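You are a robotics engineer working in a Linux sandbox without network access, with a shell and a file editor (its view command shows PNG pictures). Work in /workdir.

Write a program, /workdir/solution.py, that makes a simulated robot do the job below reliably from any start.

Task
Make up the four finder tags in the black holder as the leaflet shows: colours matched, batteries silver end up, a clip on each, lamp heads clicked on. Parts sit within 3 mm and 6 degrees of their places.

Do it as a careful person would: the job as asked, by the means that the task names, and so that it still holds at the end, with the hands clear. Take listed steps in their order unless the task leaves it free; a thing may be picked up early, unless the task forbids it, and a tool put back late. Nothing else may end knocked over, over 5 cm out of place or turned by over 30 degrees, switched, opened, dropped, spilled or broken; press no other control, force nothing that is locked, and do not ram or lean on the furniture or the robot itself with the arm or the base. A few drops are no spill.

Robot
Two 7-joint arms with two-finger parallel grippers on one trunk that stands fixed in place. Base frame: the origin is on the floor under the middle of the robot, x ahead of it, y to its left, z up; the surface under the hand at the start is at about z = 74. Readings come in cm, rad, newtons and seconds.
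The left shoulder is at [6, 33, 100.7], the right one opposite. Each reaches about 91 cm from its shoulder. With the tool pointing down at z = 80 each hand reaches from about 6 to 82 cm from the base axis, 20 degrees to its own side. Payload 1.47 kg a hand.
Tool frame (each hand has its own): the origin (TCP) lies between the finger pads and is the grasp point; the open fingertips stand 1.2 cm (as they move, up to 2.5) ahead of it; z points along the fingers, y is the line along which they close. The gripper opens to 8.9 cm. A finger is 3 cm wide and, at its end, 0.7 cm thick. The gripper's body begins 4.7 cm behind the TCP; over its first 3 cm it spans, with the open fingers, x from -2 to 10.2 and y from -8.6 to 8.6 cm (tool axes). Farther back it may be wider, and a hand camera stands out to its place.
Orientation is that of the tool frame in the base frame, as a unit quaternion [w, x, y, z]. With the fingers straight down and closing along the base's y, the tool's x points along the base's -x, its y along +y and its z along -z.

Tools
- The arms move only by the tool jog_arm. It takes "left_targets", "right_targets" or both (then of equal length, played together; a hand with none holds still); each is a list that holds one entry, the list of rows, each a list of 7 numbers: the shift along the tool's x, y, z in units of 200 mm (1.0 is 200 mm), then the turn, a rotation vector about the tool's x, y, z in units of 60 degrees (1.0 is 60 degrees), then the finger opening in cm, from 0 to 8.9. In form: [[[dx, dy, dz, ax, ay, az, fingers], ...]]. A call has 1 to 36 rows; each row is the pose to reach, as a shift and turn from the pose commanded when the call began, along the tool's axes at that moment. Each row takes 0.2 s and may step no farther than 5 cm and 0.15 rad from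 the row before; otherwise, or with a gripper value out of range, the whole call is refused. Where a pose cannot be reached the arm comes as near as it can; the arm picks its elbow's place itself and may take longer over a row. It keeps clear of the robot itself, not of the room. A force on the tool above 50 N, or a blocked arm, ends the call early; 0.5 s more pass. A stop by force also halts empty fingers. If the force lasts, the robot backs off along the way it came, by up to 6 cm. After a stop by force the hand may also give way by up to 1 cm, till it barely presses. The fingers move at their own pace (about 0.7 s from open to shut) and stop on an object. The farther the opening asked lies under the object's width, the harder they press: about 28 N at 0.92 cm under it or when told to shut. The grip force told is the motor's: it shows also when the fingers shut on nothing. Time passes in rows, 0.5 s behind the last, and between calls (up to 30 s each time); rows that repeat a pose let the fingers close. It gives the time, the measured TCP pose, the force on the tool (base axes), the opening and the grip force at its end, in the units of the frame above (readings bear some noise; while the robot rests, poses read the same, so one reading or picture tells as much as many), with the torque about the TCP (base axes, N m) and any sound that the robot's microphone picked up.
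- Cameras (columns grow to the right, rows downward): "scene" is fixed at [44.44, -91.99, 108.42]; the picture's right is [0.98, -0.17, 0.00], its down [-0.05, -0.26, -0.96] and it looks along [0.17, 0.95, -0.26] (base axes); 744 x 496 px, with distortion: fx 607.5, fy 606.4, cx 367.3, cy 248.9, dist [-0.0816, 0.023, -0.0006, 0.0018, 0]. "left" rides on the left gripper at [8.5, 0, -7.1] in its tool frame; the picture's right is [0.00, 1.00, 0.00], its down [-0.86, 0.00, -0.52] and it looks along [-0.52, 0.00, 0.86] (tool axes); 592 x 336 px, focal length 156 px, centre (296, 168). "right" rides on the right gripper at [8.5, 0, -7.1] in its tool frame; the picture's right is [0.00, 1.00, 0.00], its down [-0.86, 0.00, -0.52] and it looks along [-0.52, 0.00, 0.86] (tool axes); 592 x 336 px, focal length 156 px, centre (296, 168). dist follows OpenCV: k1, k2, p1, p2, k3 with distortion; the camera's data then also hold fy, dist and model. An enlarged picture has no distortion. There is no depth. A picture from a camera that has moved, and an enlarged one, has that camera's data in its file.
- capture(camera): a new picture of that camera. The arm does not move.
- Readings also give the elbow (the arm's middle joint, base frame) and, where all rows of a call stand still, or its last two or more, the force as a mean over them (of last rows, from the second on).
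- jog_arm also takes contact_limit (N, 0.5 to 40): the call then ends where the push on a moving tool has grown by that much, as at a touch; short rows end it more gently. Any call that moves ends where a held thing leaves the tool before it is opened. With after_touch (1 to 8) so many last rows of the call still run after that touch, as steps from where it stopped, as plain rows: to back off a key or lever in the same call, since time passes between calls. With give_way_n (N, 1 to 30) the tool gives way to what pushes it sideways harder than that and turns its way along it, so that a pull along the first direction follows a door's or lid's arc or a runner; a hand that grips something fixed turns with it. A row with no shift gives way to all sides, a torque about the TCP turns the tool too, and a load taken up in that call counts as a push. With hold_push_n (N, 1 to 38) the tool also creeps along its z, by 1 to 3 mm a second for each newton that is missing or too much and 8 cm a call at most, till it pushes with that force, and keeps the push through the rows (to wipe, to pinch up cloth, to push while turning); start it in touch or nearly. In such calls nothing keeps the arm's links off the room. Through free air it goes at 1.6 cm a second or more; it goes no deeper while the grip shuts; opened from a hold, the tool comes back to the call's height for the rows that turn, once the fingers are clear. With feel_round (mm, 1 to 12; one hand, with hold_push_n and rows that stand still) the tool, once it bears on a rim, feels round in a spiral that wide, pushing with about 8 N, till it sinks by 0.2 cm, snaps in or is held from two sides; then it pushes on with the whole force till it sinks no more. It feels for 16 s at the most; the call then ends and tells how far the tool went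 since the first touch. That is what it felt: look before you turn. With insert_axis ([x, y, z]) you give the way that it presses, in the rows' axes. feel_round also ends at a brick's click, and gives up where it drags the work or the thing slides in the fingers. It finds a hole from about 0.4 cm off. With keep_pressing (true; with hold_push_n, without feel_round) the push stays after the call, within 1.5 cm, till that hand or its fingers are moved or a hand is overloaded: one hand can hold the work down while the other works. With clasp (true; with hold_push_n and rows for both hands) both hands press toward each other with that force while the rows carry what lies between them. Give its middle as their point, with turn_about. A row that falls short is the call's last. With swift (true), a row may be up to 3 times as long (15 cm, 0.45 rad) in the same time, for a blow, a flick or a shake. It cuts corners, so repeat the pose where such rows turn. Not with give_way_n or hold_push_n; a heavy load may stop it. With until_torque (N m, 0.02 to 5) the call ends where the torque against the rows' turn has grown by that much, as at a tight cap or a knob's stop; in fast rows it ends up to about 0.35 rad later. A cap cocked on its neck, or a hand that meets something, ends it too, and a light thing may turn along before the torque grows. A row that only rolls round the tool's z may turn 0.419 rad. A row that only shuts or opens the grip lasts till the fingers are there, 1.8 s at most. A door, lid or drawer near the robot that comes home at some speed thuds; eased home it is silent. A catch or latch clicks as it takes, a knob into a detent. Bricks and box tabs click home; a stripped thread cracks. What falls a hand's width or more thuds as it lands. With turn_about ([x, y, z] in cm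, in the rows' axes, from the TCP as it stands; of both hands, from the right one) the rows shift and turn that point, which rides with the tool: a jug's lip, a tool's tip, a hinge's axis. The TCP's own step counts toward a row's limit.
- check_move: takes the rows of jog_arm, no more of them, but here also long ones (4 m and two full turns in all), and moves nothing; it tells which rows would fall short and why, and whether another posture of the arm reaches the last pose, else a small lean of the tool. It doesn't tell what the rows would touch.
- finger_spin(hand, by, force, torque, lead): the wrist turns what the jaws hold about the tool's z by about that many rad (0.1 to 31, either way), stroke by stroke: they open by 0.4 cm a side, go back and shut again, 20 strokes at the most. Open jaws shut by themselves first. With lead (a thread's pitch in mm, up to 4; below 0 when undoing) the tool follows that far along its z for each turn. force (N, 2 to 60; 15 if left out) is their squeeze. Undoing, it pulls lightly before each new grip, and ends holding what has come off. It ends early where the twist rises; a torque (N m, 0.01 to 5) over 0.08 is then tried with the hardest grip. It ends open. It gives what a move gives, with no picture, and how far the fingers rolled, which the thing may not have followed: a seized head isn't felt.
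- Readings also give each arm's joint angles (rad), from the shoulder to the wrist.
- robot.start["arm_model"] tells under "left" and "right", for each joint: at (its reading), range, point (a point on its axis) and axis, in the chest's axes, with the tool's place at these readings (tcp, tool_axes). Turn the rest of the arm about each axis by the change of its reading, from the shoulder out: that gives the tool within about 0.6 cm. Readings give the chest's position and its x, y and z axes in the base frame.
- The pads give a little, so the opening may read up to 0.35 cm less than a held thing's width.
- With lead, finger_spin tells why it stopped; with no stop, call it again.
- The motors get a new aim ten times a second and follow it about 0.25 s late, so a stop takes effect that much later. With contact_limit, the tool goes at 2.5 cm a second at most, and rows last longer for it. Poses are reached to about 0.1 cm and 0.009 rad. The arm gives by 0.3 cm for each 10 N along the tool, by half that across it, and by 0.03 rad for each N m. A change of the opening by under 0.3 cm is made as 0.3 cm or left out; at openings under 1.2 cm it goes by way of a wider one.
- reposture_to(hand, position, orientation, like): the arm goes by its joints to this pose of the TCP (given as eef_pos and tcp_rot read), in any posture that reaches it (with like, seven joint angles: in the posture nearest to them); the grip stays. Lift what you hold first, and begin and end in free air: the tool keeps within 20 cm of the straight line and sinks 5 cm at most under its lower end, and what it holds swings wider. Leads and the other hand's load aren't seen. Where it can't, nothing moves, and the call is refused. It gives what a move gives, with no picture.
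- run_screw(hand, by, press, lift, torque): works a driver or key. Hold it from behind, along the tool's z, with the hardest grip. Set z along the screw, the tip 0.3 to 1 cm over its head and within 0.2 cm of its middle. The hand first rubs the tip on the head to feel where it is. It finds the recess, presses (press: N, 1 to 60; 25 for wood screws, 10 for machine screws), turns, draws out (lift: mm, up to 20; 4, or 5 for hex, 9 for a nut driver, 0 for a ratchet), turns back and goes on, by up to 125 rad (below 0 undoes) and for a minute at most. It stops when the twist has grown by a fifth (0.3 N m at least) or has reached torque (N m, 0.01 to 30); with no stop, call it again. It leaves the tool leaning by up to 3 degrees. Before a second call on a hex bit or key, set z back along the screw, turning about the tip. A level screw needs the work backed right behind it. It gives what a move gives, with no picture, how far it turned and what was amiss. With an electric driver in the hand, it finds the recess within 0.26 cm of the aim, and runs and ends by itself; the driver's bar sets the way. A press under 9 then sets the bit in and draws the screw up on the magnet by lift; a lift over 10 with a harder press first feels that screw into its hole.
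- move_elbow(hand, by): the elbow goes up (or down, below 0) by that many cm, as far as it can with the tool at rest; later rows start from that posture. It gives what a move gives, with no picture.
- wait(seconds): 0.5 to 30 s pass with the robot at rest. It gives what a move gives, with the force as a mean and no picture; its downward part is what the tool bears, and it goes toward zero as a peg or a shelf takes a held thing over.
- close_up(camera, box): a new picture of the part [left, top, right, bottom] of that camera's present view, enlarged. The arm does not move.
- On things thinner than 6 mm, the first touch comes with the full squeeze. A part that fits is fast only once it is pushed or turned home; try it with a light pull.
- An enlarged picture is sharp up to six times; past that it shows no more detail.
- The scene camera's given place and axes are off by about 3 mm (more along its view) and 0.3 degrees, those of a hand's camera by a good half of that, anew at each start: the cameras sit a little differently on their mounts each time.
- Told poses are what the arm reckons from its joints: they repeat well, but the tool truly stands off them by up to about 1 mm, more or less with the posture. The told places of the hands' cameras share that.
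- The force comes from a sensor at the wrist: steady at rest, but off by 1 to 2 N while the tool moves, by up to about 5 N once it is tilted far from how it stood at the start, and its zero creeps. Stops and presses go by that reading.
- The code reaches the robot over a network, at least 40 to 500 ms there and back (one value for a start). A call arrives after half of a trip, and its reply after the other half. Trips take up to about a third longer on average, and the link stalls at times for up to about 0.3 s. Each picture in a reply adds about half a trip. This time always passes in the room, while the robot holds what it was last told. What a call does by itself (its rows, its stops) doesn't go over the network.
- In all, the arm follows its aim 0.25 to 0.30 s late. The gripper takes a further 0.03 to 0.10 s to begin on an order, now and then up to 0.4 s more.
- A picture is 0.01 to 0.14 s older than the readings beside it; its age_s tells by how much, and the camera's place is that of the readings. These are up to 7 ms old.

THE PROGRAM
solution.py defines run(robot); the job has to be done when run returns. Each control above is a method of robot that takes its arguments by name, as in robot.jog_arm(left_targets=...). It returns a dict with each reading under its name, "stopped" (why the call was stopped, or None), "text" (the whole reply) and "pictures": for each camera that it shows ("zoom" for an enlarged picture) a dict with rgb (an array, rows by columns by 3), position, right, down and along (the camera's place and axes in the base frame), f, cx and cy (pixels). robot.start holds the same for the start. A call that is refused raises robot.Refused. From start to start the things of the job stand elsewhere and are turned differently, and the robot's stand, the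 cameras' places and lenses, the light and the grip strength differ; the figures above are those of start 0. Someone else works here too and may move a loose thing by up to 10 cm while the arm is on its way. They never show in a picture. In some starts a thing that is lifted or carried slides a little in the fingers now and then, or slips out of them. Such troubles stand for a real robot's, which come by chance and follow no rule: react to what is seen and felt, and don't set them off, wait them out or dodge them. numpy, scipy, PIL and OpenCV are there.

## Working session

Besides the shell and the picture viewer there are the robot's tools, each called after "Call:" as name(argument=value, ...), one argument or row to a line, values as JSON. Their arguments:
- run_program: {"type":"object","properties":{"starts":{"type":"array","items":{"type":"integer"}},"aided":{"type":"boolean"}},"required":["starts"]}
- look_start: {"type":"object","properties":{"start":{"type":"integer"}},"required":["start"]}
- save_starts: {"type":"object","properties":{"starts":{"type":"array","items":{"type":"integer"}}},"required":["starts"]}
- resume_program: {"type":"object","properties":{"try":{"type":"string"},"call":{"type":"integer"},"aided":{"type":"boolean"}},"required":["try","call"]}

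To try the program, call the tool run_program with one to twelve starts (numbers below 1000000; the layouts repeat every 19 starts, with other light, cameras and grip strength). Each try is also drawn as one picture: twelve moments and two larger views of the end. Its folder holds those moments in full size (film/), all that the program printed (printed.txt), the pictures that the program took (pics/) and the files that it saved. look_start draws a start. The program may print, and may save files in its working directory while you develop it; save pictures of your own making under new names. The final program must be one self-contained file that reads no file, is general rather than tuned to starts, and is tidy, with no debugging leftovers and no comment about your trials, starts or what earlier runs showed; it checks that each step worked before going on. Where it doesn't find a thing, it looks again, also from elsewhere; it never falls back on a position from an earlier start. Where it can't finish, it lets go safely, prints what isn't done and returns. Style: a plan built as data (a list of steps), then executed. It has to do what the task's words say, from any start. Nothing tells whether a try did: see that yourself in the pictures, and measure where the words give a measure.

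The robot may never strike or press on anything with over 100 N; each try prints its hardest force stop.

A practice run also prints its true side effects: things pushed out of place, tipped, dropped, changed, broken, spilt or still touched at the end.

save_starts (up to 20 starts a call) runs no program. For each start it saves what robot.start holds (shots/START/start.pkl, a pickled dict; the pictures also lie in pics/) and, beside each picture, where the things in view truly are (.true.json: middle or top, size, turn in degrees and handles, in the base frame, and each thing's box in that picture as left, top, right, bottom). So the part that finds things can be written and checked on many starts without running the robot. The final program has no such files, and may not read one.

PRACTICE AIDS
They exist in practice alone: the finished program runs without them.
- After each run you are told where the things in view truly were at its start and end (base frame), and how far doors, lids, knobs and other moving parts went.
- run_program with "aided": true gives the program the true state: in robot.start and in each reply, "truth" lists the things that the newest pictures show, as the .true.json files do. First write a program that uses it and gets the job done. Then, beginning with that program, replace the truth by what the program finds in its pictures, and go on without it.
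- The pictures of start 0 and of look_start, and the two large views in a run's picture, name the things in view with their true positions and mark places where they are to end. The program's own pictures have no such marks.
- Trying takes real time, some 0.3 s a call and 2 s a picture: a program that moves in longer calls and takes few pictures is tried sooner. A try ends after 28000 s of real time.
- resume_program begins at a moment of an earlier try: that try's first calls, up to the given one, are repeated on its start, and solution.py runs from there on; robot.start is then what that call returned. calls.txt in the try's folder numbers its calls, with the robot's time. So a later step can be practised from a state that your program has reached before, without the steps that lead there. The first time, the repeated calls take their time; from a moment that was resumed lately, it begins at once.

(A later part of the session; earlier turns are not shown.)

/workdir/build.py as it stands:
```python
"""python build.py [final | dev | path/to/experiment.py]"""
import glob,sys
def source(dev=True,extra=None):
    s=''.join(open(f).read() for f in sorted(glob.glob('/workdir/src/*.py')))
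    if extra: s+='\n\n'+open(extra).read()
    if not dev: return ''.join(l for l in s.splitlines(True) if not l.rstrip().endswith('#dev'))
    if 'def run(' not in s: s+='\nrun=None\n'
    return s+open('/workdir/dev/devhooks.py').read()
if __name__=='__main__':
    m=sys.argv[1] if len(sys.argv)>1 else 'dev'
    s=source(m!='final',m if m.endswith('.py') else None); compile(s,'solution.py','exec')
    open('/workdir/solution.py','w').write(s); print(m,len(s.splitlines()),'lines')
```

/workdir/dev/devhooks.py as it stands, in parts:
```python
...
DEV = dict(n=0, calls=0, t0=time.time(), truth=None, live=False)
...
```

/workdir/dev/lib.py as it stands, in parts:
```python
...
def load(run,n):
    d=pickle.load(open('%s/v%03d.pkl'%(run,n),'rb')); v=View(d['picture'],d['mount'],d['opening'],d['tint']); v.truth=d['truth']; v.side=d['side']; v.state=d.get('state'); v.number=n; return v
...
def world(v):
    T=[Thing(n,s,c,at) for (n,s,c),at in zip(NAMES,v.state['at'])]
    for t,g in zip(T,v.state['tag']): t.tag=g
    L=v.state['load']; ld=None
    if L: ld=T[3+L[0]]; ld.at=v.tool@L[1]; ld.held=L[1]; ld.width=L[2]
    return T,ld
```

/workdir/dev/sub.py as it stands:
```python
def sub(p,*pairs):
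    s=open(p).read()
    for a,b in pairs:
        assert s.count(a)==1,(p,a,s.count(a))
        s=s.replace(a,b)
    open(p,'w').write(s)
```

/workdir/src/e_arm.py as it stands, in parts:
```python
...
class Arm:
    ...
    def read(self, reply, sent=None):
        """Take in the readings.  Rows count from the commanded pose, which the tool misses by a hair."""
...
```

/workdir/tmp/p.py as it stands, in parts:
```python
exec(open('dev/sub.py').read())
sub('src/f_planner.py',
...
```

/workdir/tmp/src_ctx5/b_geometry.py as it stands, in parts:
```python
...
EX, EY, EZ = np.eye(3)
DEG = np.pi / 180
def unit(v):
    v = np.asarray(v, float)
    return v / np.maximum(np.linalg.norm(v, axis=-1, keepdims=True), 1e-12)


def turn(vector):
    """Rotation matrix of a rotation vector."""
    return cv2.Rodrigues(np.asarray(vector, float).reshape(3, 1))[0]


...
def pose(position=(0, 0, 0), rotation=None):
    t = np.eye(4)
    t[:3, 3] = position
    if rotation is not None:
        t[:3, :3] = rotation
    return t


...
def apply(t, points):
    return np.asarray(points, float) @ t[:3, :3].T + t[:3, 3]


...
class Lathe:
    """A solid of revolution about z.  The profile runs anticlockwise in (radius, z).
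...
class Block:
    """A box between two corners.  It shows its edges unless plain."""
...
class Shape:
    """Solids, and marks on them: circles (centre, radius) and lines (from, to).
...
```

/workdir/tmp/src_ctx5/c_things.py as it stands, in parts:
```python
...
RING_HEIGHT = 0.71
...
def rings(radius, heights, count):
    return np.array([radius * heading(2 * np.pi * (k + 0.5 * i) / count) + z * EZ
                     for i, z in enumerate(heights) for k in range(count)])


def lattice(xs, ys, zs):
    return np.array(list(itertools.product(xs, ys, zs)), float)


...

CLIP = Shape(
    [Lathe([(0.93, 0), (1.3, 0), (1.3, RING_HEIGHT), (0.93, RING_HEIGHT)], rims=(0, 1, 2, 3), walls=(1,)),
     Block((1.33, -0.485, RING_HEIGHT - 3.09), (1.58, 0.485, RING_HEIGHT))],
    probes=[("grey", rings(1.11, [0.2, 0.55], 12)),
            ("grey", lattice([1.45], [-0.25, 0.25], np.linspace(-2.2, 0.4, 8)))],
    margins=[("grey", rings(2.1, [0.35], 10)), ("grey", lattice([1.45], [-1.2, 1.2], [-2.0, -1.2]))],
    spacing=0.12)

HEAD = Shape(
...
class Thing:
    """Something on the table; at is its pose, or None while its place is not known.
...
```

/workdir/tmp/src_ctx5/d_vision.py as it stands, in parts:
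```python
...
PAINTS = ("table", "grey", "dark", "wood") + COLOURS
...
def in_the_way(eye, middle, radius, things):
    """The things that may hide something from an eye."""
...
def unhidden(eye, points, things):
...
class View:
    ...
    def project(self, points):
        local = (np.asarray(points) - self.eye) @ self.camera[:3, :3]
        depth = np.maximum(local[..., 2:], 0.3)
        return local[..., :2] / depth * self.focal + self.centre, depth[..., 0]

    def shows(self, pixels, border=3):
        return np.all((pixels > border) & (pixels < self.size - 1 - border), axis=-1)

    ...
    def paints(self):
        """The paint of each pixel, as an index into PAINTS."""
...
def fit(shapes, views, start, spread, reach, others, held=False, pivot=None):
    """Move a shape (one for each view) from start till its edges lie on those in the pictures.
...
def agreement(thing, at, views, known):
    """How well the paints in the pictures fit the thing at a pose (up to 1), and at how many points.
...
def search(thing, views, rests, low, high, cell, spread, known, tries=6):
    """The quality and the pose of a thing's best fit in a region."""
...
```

View /workdir/tmp/show.png

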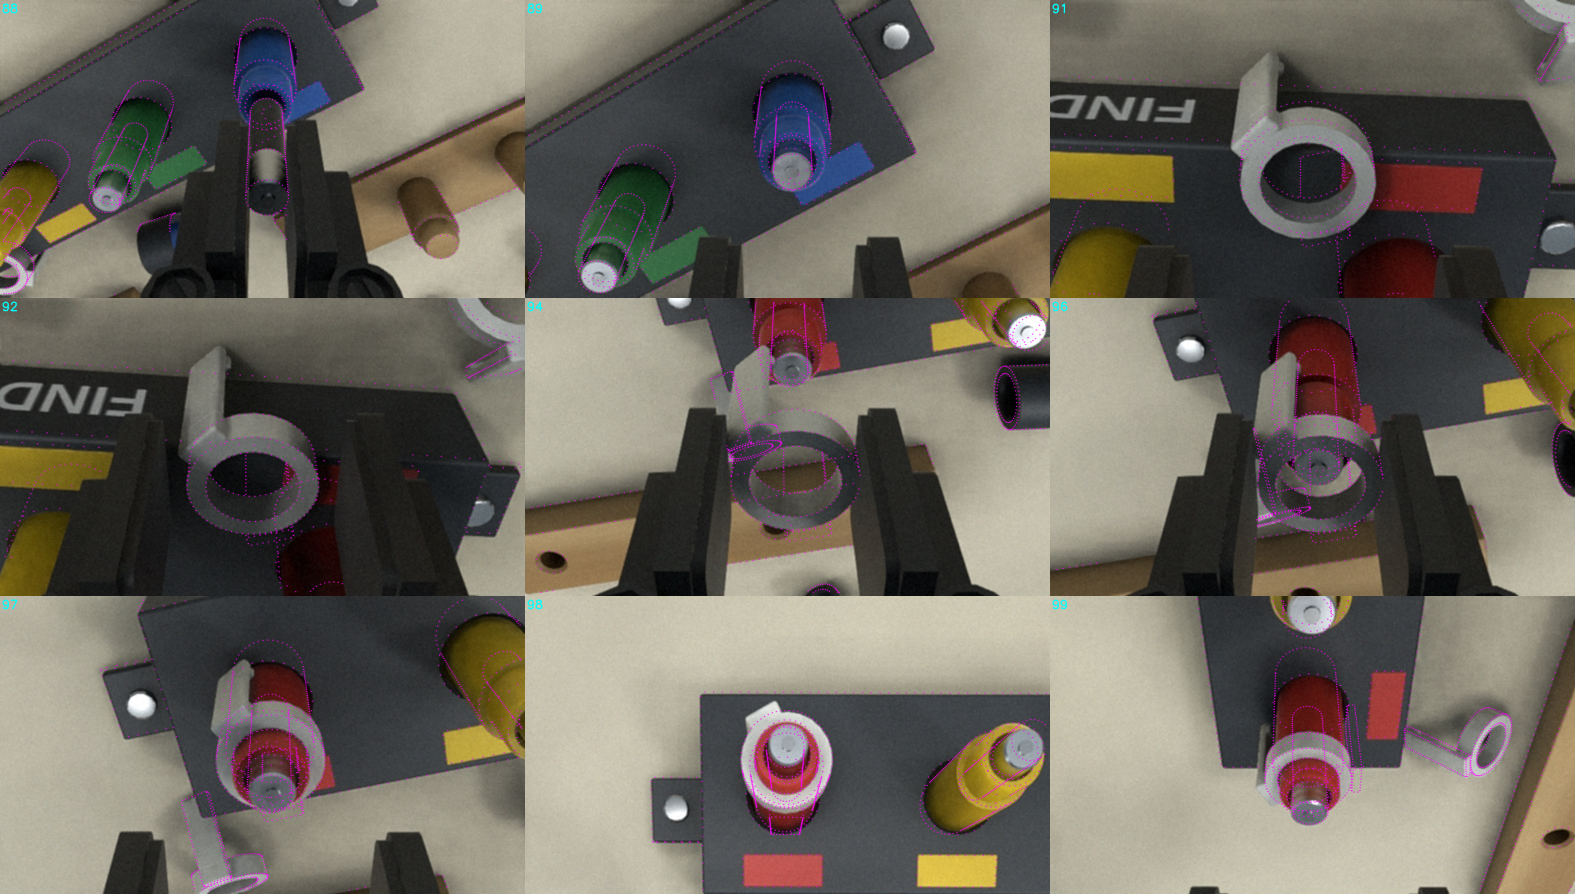

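```bash
cd /workdir && cat > tmp/q7.py <<'E'
exec(open('/workdir/dev/lib.py').read())
import re
for f in sorted(glob.glob('runs/0[12]*/log.txt')):
    run=f[:-8]; L=open(f).read().split('\n'); mv=None; n=0
    for i,l in enumerate(L):
        if l.startswith('MOVE'): mv=l
        if l.startswith('   view'): n=int(l.split()[1])
        if l.startswith('   #') and 'left the tool' in l:
            pos=np.array(eval(re.search(r' t [\d.]+ (\[.*?\])',l)[1]))
            nx=[x for x in L[i:i+200] if x.startswith(('find','inspect'))]
            good=[x for x in nx if x.startswith('find') and float(x.split()[-1])>0.7][:1]
            print(run[5:],' '.join(mv.split()[2:5]),'pick',re.search(r'\[.*?\]',mv)[0],'at',pos,'thud' if 'thud' in ' '.join(L[i:i+4]) else '', good)
E
python tmp/q7.py | cut -c1-220
```

```text
011_start12 red lamp head pick [33.66 -20.51 77.05] at [ 34.85 -19.37  84.81]  ['find red lamp head [42.70 -16.64 75.21] 0.862']
011_start4 battery left fit pick [50.74 18.44 79.75] at [52.01 12.96 86.87]  ['find battery [51.18 26.82 74.40] 0.889']
015_start1 green barrel left pick [75.46 16.38 79.51] at [75.4  16.25 86.54]  ['find green barrel [78.90 9.306 74.91] 0.898']
018_start39 battery right fit pick [60.56 17.90 79.65] at [61.74 13.53 86.71]  []
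020_start28 green lamp head pick [42.28 10.99 77.07] at [43.91 10.03 84.81]  ['find green lamp head [46.80 8.909 75.23] 0.892']
020_start31 red barrel left pick [42.05 25.91 79.35] at [52.25  1.82 83.22]  ['find red barrel [52.34 1.677 77.17] 0.832']
022_start40 green barrel right pick [66.88 -21.78 79.18] at [ 64.3  -16.78  86.85]  ['find green barrel [66.45 -16.19 74.95] 0.913']
022_start41 green lamp head pick [37.43 -19.76 77.18] at [ 39.76 -20.05  84.93]  ['find green lamp head [35.40 -34.31 75.22] 0.878']
022_start43 green lamp head pick [35.18 -14.41 77.07] at [ 37.91 -13.79  84.84] thud []
```

View /workdir/runs/022_start43/film.png

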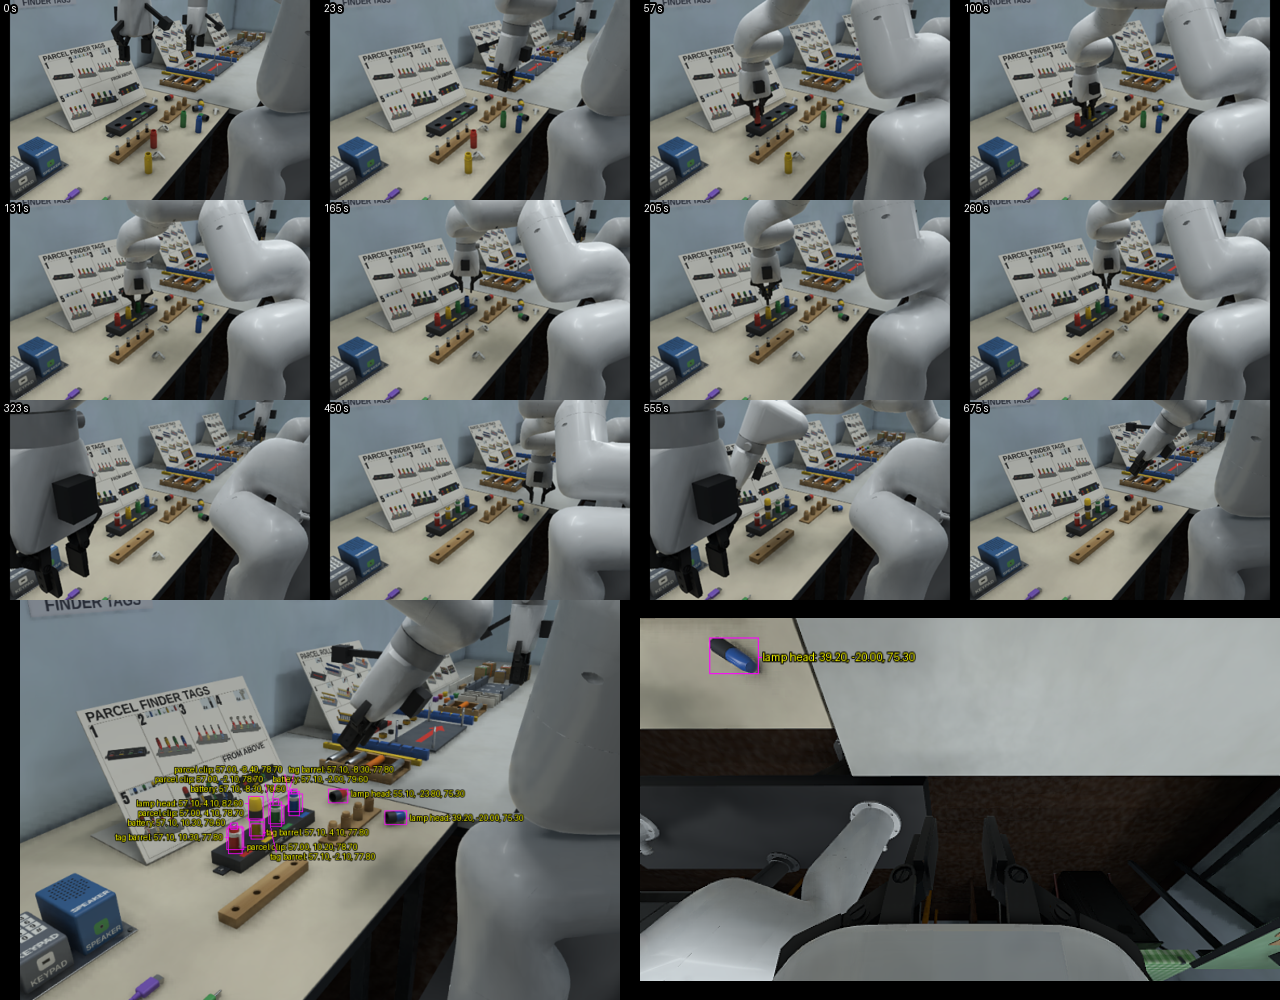

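```bash
cd /workdir && python - <<'E'
exec(open('dev/sub.py').read())
sub('src/c_things.py',
('''CLIP = Shape(
    [Lathe([(0.93, 0), (1.3, 0), (1.3, RING_HEIGHT), (0.93, RING_HEIGHT)], rims=(0, 1, 2, 3), walls=(1,)),
     Block((1.33, -0.485, RING_HEIGHT - 3.09), (1.58, 0.485, RING_HEIGHT))],
    probes=[("grey", rings(1.11, [0.2, 0.55], 12)),
            ("grey", lattice([1.45], [-0.25, 0.25], np.linspace(-2.2, 0.4, 8)))],
    margins=[("grey", rings(2.1, [0.35], 10)), ("grey", lattice([1.45], [-1.2, 1.2], [-2.0, -1.2]))],
    spacing=0.12)
''','''RING_PROFILE = [(0.93, 0), (1.3, 0), (1.3, RING_HEIGHT), (0.93, RING_HEIGHT)]
CLIP_TAIL = Shape(
    [Lathe(RING_PROFILE), Block((1.33, -0.485, RING_HEIGHT - 3.09), (1.58, 0.485, RING_HEIGHT))],
    probes=[("grey", lattice([1.45], [-0.25, 0.25], np.linspace(-2.2, 0.4, 8)))],
    margins=[("grey", lattice([1.45], [-1.2, 1.2], [-2.0, -1.2]))],
    spacing=0.12)
CLIP = Shape(
    [Lathe(RING_PROFILE, rims=(0, 1, 2, 3), walls=(1,)), CLIP_TAIL.solids[1]],
    probes=[("grey", rings(1.11, [0.2, 0.55], 12))] + CLIP_TAIL.probes,
    margins=[("grey", rings(2.1, [0.35], 10))] + CLIP_TAIL.margins,
    spacing=0.12)
'''))
E
cat > tmp/q8.py <<'E'
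exec(open('/workdir/dev/lib.py').read())
import re
DEV['echo']=False
TT=Thing('tail',CLIP_TAIL)
def tq(at,views,known,reach=0.15):
    found=fit([CLIP_TAIL]*len(views),views,at,(0.03,0.03,0.03,0.06,0.06,0.06),reach,known,pivot=apply(at,RING_HEIGHT/2*EZ))
    p=agreement(TT,found.at,views,known)[0]
    return float(np.sqrt(found.support*found.count/(found.count+3)*max(p,0)))
FLIP=pose(RING_HEIGHT*EZ,turn(EX*np.pi))
for run in sys.argv[1:]:
    L=open(run+'/log.txt').read().split('\n'); vs=[]
    for i,l in enumerate(L):
        if l.startswith('   view'): vs.append(int(l.split()[1]))
        if l.startswith(('verify clip','inspect clip')):
            ins=l.startswith('insp')
            if float(l.split()[2])<0.55: continue
            views=[load(run,n) for n in vs[-2 if ins else -1:]]
            try: T,ld=world(load(run,vs[-1]+1))
            except Exception: continue
            cl=[t for t in T if t.shape is CLIP and t.at is not None and t is not ld]
            c=min(cl,key=lambda t:np.linalg.norm(views[-1].project(t.middle)[0]-views[-1].size/2))
            known=[t for t in T if t.at is not None and t is not c and t is not ld]
            own=tq(c.at,views,known)
            alt=[(tq(c.at@f@pose(rotation=turn(EZ*a*DEG)),views,known),a,k) for k,f in enumerate([np.eye(4),FLIP] if ins else [np.eye(4)]) for a in range(0,360,12) if k or 20<a<340]
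            print(run[5:],vs[-1],l.split()[0],l.split()[2],'tail %.2f'%own,'other %.2f %d %d'%max(alt),flush=True)
E
export OMP_NUM_THREADS=1; (python tmp/q8.py runs/022_start4[0-7] > tmp/a.txt &  python tmp/q8.py runs/022_start{49,50,73,35} runs/020_start3* > tmp/b.txt; wait); cat tmp/a.txt tmp/b.txt > tmp/c.txt; wc -l tmp/c.txt; awk '$6<0.62 || $8>$6-0.15' tmp/c.txt; awk '{print $3, int($6*10)/10}' tmp/c.txt | sort | uniq -c;  awk '{print $3, "other", int($8*10)/10}' tmp/c.txt | sort | uniq -c
```

```text
292 tmp/c.txt
022_start40 122 verify 0.865 tail 0.32 other 0.46 168 0
022_start40 124 verify 0.802 tail 0.60 other 0.56 336 0
022_start40 129 verify 0.796 tail 0.43 other 0.52 36 0
022_start41 175 verify 0.701 tail 0.65 other 0.52 336 0
022_start41 176 verify 0.688 tail 0.64 other 0.57 336 0
022_start43 100 verify 0.874 tail 0.34 other 0.43 288 0
022_start43 102 verify 0.822 tail 0.66 other 0.55 324 0
022_start43 107 verify 0.817 tail 0.43 other 0.48 312 0
022_start44 122 verify 0.799 tail 0.68 other 0.54 228 0
022_start45 38 inspect 0.810 tail 0.70 other 0.62 108 0
022_start45 128 verify 0.772 tail 0.63 other 0.49 132 0
022_start46 179 verify 0.667 tail 0.57 other 0.52 336 0
022_start47 16 inspect 0.798 tail 0.36 other 0.59 216 0
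022_start47 97 verify 0.725 tail 0.00 other 0.57 216 0
022_start47 99 verify 0.733 tail 0.33 other 0.54 252 0
022_start47 103 verify 0.748 tail 0.43 other 0.60 204 0
022_start47 105 verify 0.694 tail 0.39 other 0.59 252 0
022_start47 110 verify 0.726 tail 0.39 other 0.59 252 0
022_start47 112 verify 0.705 tail 0.38 other 0.30 192 0
022_start47 117 verify 0.724 tail 0.35 other 0.56 300 0
022_start47 119 verify 0.744 tail 0.42 other 0.32 192 0
022_start47 124 verify 0.778 tail 0.23 other 0.44 336 0
022_start49 133 verify 0.863 tail 0.39 other 0.54 48 0
022_start49 191 verify 0.650 tail 0.58 other 0.50 336 0
022_start49 192 verify 0.681 tail 0.60 other 0.54 336 0
022_start50 120 verify 0.831 tail 0.57 other 0.43 324 0
022_start50 162 verify 0.636 tail 0.39 other 0.44 24 0
022_start73 110 verify 0.862 tail 0.64 other 0.50 192 0
022_start73 124 verify 0.780 tail 0.65 other 0.55 228 0
022_start73 162 verify 0.681 tail 0.61 other 0.53 24 0
022_start35 164 verify 0.644 tail 0.60 other 0.51 336 0
020_start30 101 verify 0.849 tail 0.64 other 0.54 324 0
020_start30 133 verify 0.853 tail 0.37 other 0.53 36 0
020_start32 107 verify 0.860 tail 0.63 other 0.49 36 0
020_start33 111 verify 0.871 tail 0.64 other 0.50 192 0
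020_start33 123 verify 0.822 tail 0.00 other 0.51 48 0
020_start33 124 verify 0.797 tail 0.65 other 0.54 132 0
020_start33 125 verify 0.794 tail 0.67 other 0.53 132 0
020_start33 187 verify 0.693 tail 0.66 other 0.56 336 0
020_start34 92 inspect 0.823 tail 0.68 other 0.61 180 0
020_start34 110 verify 0.875 tail 0.66 other 0.53 36 0
020_start36 126 verify 0.869 tail 0.46 other 0.51 204 0
020_start36 128 verify 0.844 tail 0.63 other 0.53 336 0
020_start36 133 verify 0.842 tail 0.61 other 0.42 300 0
020_start36 162 verify 0.744 tail 0.55 other 0.50 324 0
020_start36 164 verify 0.839 tail 0.59 other 0.55 36 0
      1 inspect 0.3
      4 inspect 0.6
     33 inspect 0.7
     50 inspect 0.8
      2 verify 0
      1 verify 0.2
     10 verify 0.3
      5 verify 0.4
      5 verify 0.5
    112 verify 0.6
     62 verify 0.7
      7 verify 0.8
      3 inspect other 0.1
      9 inspect other 0.2
     39 inspect other 0.3
     25 inspect other 0.4
      8 inspect other 0.5
      4 inspect other 0.6
     38 verify other 0.3
    122 verify other 0.4
     43 verify other 0.5
      1 verify other 0.6
```

```bash
cd /workdir && cat > tmp/q9.py <<'E'
exec(open('/workdir/dev/lib.py').read())
import re
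DEV['echo']=False
PR=lattice([1.45],[-0.3,0,0.3],np.linspace(-2.2,0.5,10))
def feat(at,views,known,reach=0.15):
    found=fit([CLIP_TAIL]*len(views),views,at,(0.03,0.03,0.03,0.06,0.06,0.06),reach,known,pivot=apply(at,RING_HEIGHT/2*EZ))
    h=np.zeros((2,len(PAINTS)))
    me=Thing('ring',Shape([CLIP_TAIL.solids[0]]),at=found.at)
    for v in views:
        p=apply(found.at,PR); px=v.project(p)[0]; hid=in_the_way(v.eye,p.mean(0)+25*unit(p.mean(0)-v.eye),5,known)+[v.hand]
        seen=v.shows(px)&unhidden(v.eye,p,hid+[me]); x,y=np.round(px[seen]).astype(int).T
        free=unhidden(v.eye,p[seen]+25*unit(p[seen]-v.eye),hid)
        np.add.at(h,(free.astype(int),v.paints[y,x]),1)
    return np.r_[found.support,found.count,h.ravel()]
FLIP=pose(RING_HEIGHT*EZ,turn(EX*np.pi)); out=[]
for run in sys.argv[2:]:
    L=open(run+'/log.txt').read().split('\n'); vs=[]
    for i,l in enumerate(L):
        if l.startswith('   view'): vs.append(int(l.split()[1]))
        if l.startswith(('verify clip','inspect clip')):
            ins=l.startswith('insp')
            if float(l.split()[2])<0.55: continue
            two=ins or len([x for x in L[max(i-6,0):i] if x.startswith('   view')])>1 and any(x.startswith('verify clip') for x in L[max(i-12,0):i]) and run.endswith('47')
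            views=[load(run,n) for n in vs[-2 if two else -1:]]
            try: T,ld=world(load(run,vs[-1]+1))
            except Exception: continue
            cl=[t for t in T if t.shape is CLIP and t.at is not None and t is not ld]
            c=min(cl,key=lambda t:np.linalg.norm(views[-1].project(t.middle)[0]-views[-1].size/2))
            known=[t for t in T if t.at is not None and t is not c and t is not ld]
            out.append((run[5:],vs[-1],ins,len(views),np.array([np.r_[k,a,feat(c.at@f@pose(rotation=turn(EZ*a*DEG)),views,known)] for k,f in enumerate([np.eye(4),FLIP] if ins else [np.eye(4)]) for a in range(0,360,12)])))
pickle.dump(out,open(sys.argv[1],'wb'))
E
export OMP_NUM_THREADS=1; (python tmp/q9.py tmp/a.pkl runs/022_start4[0-7] runs/020_start2* &  python tmp/q9.py tmp/b.pkl runs/022_start{49,50,73,35} runs/020_start3* runs/018* ; wait)
cat > tmp/q10.py <<'E'
import pickle,numpy as np
D=pickle.load(open('tmp/a.pkl','rb'))+pickle.load(open('tmp/b.pkl','rb'))
def score(F,b=0.45):
    s,c=F[:,2],F[:,3]; h=F[:,4:].reshape(-1,2,8)
    val=np.array([[0.3,1,0,-1,-1,-1,-1,-1],[-1,1,0.5,-1,-1,-1,-1,-1]])
    return c*(s-b)/20, (h*val).sum((1,2))/30
np.set_printoptions(precision=2,suppress=True,linewidth=200)
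rows=[]
for run,v,ins,nv,F in D:
    e,p=score(F); S=e+0.5*p
    far=(F[:,0]==1)|((F[:,1]>30)&(F[:,1]<330)); k=np.flatnonzero(far)[S[far].argmax()]
    rows.append((S[0],S[k],ins,run.endswith('47')))
    if S[0]<0.35 or S[k]>0.25: print(run,v,'ins' if ins else 'ver',nv,'own %.2f (%.2f %.2f n%d)'%(S[0],e[0],p[0],F[0,3]),'other %.2f (%.2f %.2f n%d) at %d %d'%(S[k],e[k],p[k],F[k,3],F[k,0],F[k,1]))
R=np.array(rows); ok=R[:,3]==0
for ins in (0,1):
    m=ok&(R[:,2]==ins); print(m.sum(),'own',np.percentile(R[m,0],[0,2,5,10,25,50,75]),'other',np.percentile(R[m,1],[50,75,90,95,98,100]))
E
python tmp/q10.py
```

```text
022_start40 122 ver 1 own -0.21 (-0.36 0.30 n23) other 0.29 (-0.21 1.00 n27) at 0 168
022_start40 124 ver 1 own 0.91 (0.76 0.31 n61) other 0.62 (0.55 0.14 n79) at 0 324
022_start40 129 ver 1 own 0.27 (0.22 0.10 n26) other -0.00 (0.06 -0.13 n37) at 0 36
022_start41 100 ver 1 own 0.78 (0.28 1.00 n28) other 0.29 (-0.20 0.97 n28) at 0 60
022_start41 112 ins 2 own 4.48 (3.48 2.00 n188) other 1.07 (1.34 -0.53 n190) at 0 36
022_start41 175 ver 1 own 1.27 (1.06 0.42 n66) other 0.36 (0.42 -0.12 n74) at 0 324
022_start41 176 ver 1 own 1.29 (1.11 0.35 n67) other 0.53 (0.54 -0.02 n66) at 0 324
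022_start42 181 ver 1 own 1.40 (1.16 0.49 n48) other 0.30 (0.30 0.00 n17) at 0 228
022_start43 100 ver 1 own -0.19 (-0.31 0.24 n23) other 0.23 (-0.27 1.00 n28) at 0 288
022_start43 102 ver 1 own 1.58 (1.39 0.40 n79) other 0.35 (0.23 0.24 n60) at 0 324
022_start43 107 ver 1 own 0.26 (0.21 0.10 n26) other -0.10 (-0.10 0.00 n66) at 0 276
022_start43 119 ins 2 own 4.38 (3.38 2.00 n197) other 0.65 (0.39 0.52 n113) at 0 168
022_start44 110 ver 1 own 0.49 (0.26 0.47 n28) other 0.34 (-0.16 1.00 n30) at 0 168
022_start44 167 ver 1 own 1.43 (1.15 0.56 n49) other 0.36 (0.36 0.00 n17) at 0 228
022_start45 38 ins 2 own 2.93 (2.13 1.60 n140) other 1.04 (1.12 -0.15 n93) at 0 108
022_start45 107 ver 1 own 0.69 (0.29 0.80 n27) other 0.30 (-0.20 1.00 n27) at 0 300
022_start45 117 ver 1 own 0.49 (0.26 0.47 n28) other 0.37 (-0.13 1.00 n30) at 0 228
022_start46 179 ver 1 own 0.99 (0.87 0.23 n66) other 0.36 (0.36 0.00 n56) at 0 36
022_start47 16 ins 2 own -0.42 (-0.48 0.13 n60) other 1.10 (0.70 0.80 n79) at 0 216
022_start47 42 ins 2 own 3.87 (2.87 2.00 n199) other 0.39 (0.52 -0.25 n170) at 0 36
022_start47 97 ver 1 own -0.46 (-0.44 -0.03 n22) other 0.57 (0.35 0.44 n74) at 0 216
022_start47 99 ver 2 own -0.31 (-0.23 -0.17 n70) other 1.02 (0.84 0.35 n87) at 0 264
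022_start47 103 ver 1 own -0.06 (-0.03 -0.06 n27) other 0.71 (0.42 0.58 n59) at 0 204
022_start47 105 ver 2 own -0.61 (-0.38 -0.47 n80) other 1.22 (1.05 0.33 n87) at 0 252
022_start47 110 ver 1 own 0.17 (0.16 0.03 n26) other 0.64 (0.31 0.65 n60) at 0 252
022_start47 112 ver 2 own -0.51 (-0.31 -0.39 n83) other 0.77 (0.58 0.38 n49) at 0 300
022_start47 117 ver 1 own 0.07 (0.02 0.10 n27) other 0.32 (0.09 0.46 n59) at 0 288
022_start47 119 ver 2 own -0.04 (-0.23 0.38 n84) other 0.44 (-0.01 0.91 n49) at 0 324
022_start47 124 ver 1 own -0.28 (-0.33 0.10 n27) other -0.19 (-0.21 0.04 n26) at 0 36
020_start22 100 ver 1 own -0.18 (-0.37 0.38 n23) other -0.00 (-0.27 0.53 n28) at 0 96
020_start22 107 ver 1 own 0.15 (0.10 0.10 n26) other -0.12 (-0.10 -0.05 n37) at 0 324
020_start22 119 ins 2 own 4.12 (3.12 2.00 n189) other 0.45 (0.81 -0.72 n191) at 0 36
020_start22 185 ver 1 own 0.83 (0.49 0.67 n82) other 0.35 (0.37 -0.05 n59) at 0 36
020_start23 100 ver 1 own 0.62 (0.27 0.70 n28) other 0.36 (-0.04 0.80 n25) at 0 36
020_start23 178 ver 1 own 1.27 (1.04 0.46 n54) other 0.27 (0.27 0.00 n13) at 0 108
020_start24 111 ver 1 own 0.57 (0.27 0.60 n28) other 0.32 (-0.18 1.00 n27) at 0 72
020_start24 113 ins 2 own 3.30 (2.30 2.00 n197) other 0.33 (0.09 0.48 n109) at 0 168
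020_start24 175 ver 1 own 1.59 (1.11 0.95 n54) other 0.27 (0.27 0.00 n56) at 0 60
020_start27 179 ver 1 own 1.40 (1.18 0.44 n52) other 0.32 (0.32 0.00 n54) at 0 252
020_start27 181 ver 1 own 1.76 (1.26 1.00 n53) other 0.26 (0.26 0.00 n55) at 0 60
020_start28 37 ins 2 own 3.78 (2.78 2.00 n200) other 0.46 (0.58 -0.25 n175) at 0 36
020_start28 99 ver 1 own -0.05 (-0.27 0.43 n29) other -0.11 (-0.11 0.00 n30) at 0 228
020_start28 101 ver 1 own 1.61 (1.44 0.34 n79) other 0.51 (0.36 0.30 n61) at 0 324
020_start28 106 ver 1 own 0.21 (0.16 0.10 n26) other -0.09 (-0.09 0.00 n65) at 0 276
020_start28 116 ver 1 own 0.49 (0.19 0.60 n23) other 0.42 (-0.08 1.00 n26) at 0 36
020_start28 126 ver 1 own 0.34 (0.29 0.10 n27) other -0.04 (-0.09 0.10 n39) at 0 276
022_start49 100 ver 1 own 0.51 (0.27 0.47 n28) other 0.28 (-0.22 1.00 n25) at 0 288
022_start49 122 ver 1 own 0.68 (0.34 0.67 n28) other 0.29 (-0.21 1.00 n25) at 0 312
022_start49 190 ver 1 own 1.28 (1.04 0.49 n49) other 0.32 (0.32 0.00 n17) at 0 228
022_start49 192 ver 1 own 1.02 (0.83 0.38 n65) other 0.32 (0.28 0.08 n60) at 0 324
022_start50 120 ver 1 own 0.25 (0.15 0.20 n23) other -0.16 (-0.16 0.00 n44) at 0 240
022_start50 159 ver 1 own 1.39 (1.16 0.46 n49) other 0.39 (0.39 0.00 n16) at 0 228
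022_start50 162 ver 1 own -0.33 (-0.46 0.25 n74) other 0.15 (0.15 0.01 n27) at 0 132
022_start73 100 ver 1 own 0.55 (0.28 0.53 n29) other 0.31 (-0.19 1.00 n27) at 0 180
022_start73 110 ver 1 own 0.33 (0.15 0.37 n23) other 0.33 (-0.17 1.00 n30) at 0 180
022_start73 112 ins 2 own 4.23 (3.23 2.00 n179) other 0.73 (0.32 0.82 n133) at 0 168
022_start73 162 ver 1 own 1.28 (1.18 0.20 n67) other 0.36 (0.45 -0.18 n83) at 0 324
022_start35 100 ver 1 own 0.53 (0.27 0.53 n29) other 0.33 (-0.17 1.00 n29) at 0 192
022_start35 112 ins 2 own 4.33 (3.33 2.00 n179) other 0.86 (0.51 0.68 n135) at 0 168
022_start35 115 ins 2 own 4.78 (3.78 2.00 n203) other 0.46 (0.16 0.60 n129) at 0 192
022_start35 163 ver 1 own 1.32 (1.10 0.44 n50) other 0.30 (0.30 0.00 n18) at 0 228
022_start35 164 ver 1 own 1.19 (1.01 0.35 n67) other 0.40 (0.34 0.13 n46) at 0 36
020_start30 101 ver 1 own 0.49 (0.16 0.67 n23) other 0.44 (-0.06 1.00 n26) at 0 324
020_start30 123 ver 1 own 0.63 (0.29 0.67 n28) other 0.37 (-0.12 0.97 n24) at 0 36
020_start30 191 ver 1 own 1.58 (1.08 1.00 n54) other 0.26 (0.26 0.00 n56) at 0 60
020_start31 196 ver 1 own 1.39 (0.97 0.84 n55) other 0.26 (0.26 0.00 n14) at 0 192
020_start32 96 ver 1 own 0.47 (0.15 0.63 n23) other 0.29 (-0.11 0.80 n23) at 0 324
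020_start32 107 ver 1 own 0.31 (0.12 0.37 n23) other 0.13 (-0.25 0.77 n27) at 0 288
020_start33 90 ver 1 own 0.34 (0.11 0.47 n23) other -0.05 (-0.17 0.23 n23) at 0 324
020_start33 101 ver 1 own 0.53 (0.29 0.47 n28) other 0.35 (-0.15 1.00 n30) at 0 192
020_start33 111 ver 1 own 0.36 (0.14 0.43 n23) other 0.28 (-0.22 1.00 n23) at 0 60
020_start33 123 ver 1 own 0.30 (0.27 0.07 n20) other 0.17 (0.18 -0.03 n43) at 0 312
020_start33 185 ver 1 own 1.34 (1.13 0.42 n49) other 0.31 (0.31 0.00 n16) at 0 228
020_start33 187 ver 1 own 1.45 (1.23 0.43 n81) other 0.43 (0.43 0.01 n74) at 0 324
020_start34 92 ins 2 own 1.68 (0.92 1.53 n64) other 0.38 (-0.22 1.20 n69) at 1 0
020_start34 110 ver 1 own 0.48 (0.19 0.57 n23) other 0.37 (-0.07 0.87 n23) at 0 36
020_start34 173 ver 1 own 1.53 (1.23 0.60 n49) other 0.42 (0.42 0.00 n17) at 0 228
020_start35 120 ins 2 own 4.27 (3.27 2.00 n179) other 0.85 (0.47 0.77 n130) at 0 180
020_start35 122 ins 2 own 4.23 (3.23 2.00 n179) other 0.83 (0.46 0.75 n138) at 0 168
020_start35 124 ins 2 own 4.30 (3.30 2.00 n179) other 0.89 (0.50 0.78 n132) at 0 168
020_start36 126 ver 1 own 0.03 (-0.24 0.53 n29) other 0.35 (-0.15 1.00 n32) at 0 204
020_start36 128 ver 1 own 1.13 (0.99 0.28 n64) other 0.66 (0.60 0.12 n80) at 0 324
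020_start36 142 ins 2 own 3.46 (2.68 1.57 n168) other 0.70 (0.36 0.67 n179) at 0 324
020_start36 162 ver 1 own 0.97 (0.96 0.02 n70) other 1.02 (0.93 0.18 n98) at 0 324
018_start19 97 ver 1 own 0.32 (0.11 0.43 n23) other -0.08 (-0.17 0.17 n23) at 0 36
018_start19 178 ver 1 own 1.11 (0.90 0.42 n47) other 0.37 (0.37 0.00 n17) at 0 228
018_start21 100 ver 1 own 0.50 (0.15 0.70 n23) other 0.37 (-0.13 1.00 n24) at 0 324
018_start21 168 ver 1 own 1.46 (1.14 0.63 n50) other 0.40 (0.40 0.00 n16) at 0 228
018_start21 169 ver 1 own 1.40 (1.18 0.44 n54) other 0.25 (0.25 0.00 n55) at 0 60
018_start25 115 ver 1 own 0.32 (0.10 0.43 n23) other 0.06 (-0.16 0.43 n23) at 0 324
018_start25 136 ver 1 own 0.31 (0.13 0.37 n23) other -0.13 (-0.28 0.30 n28) at 0 72
018_start25 183 ver 1 own 1.07 (0.86 0.42 n64) other 0.53 (0.52 0.03 n56) at 0 36
018_start26 107 ver 1 own 0.67 (0.34 0.67 n28) other 0.40 (-0.10 1.00 n23) at 0 324
018_start26 118 ver 1 own 0.52 (0.18 0.67 n23) other 0.42 (-0.08 1.00 n23) at 0 324
018_start26 185 ver 1 own 1.35 (1.12 0.46 n54) other 0.27 (0.27 0.00 n14) at 0 252
018_start39 14 ins 2 own 3.75 (2.91 1.68 n181) other 2.27 (1.40 1.75 n189) at 0 36
018_start39 116 ins 2 own 3.06 (2.16 1.80 n171) other 0.66 (0.06 1.20 n180) at 0 36
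018_start39 131 ver 1 own 0.66 (0.16 1.00 n23) other 0.33 (-0.17 1.00 n26) at 0 48
018_start39 133 ins 2 own 3.70 (2.80 1.80 n176) other 1.85 (0.95 1.80 n188) at 0 48
018_start39 140 ins 2 own 2.47 (1.75 1.43 n170) other 0.51 (-0.12 1.27 n147) at 0 36
018_start39 218 ver 1 own 1.37 (1.11 0.53 n53) other 0.37 (0.37 0.00 n55) at 0 300
018_start48 114 ver 1 own 0.33 (0.23 0.20 n23) other -0.04 (-0.04 0.00 n50) at 0 108
018_start48 116 ins 2 own 3.41 (2.66 1.50 n179) other 0.83 (0.03 1.60 n197) at 0 36
018_start48 123 ins 2 own 3.76 (2.86 1.80 n161) other 1.58 (0.95 1.27 n179) at 0 36
018_start48 133 ver 1 own 0.00 (-0.00 0.00 n0) other 1.14 (1.10 0.08 n67) at 0 36
018_start48 143 ver 1 own 0.25 (0.20 0.10 n26) other -0.13 (-0.12 -0.03 n66) at 0 84
018_start48 189 ver 1 own 1.78 (1.58 0.39 n69) other 0.26 (0.26 0.00 n57) at 0 60
018_start48 190 ver 1 own 1.17 (0.97 0.39 n71) other 0.46 (0.42 0.07 n59) at 0 324
322 own [-0.33  0.08  0.32  0.43  0.53  0.99  1.26] other [0.05 0.2  0.34 0.39 0.49 1.14]
136 own [1.18 1.3  1.87 2.39 2.84 3.34 3.76] other [-0.63 -0.16  0.58  0.86  1.22  2.27]
```

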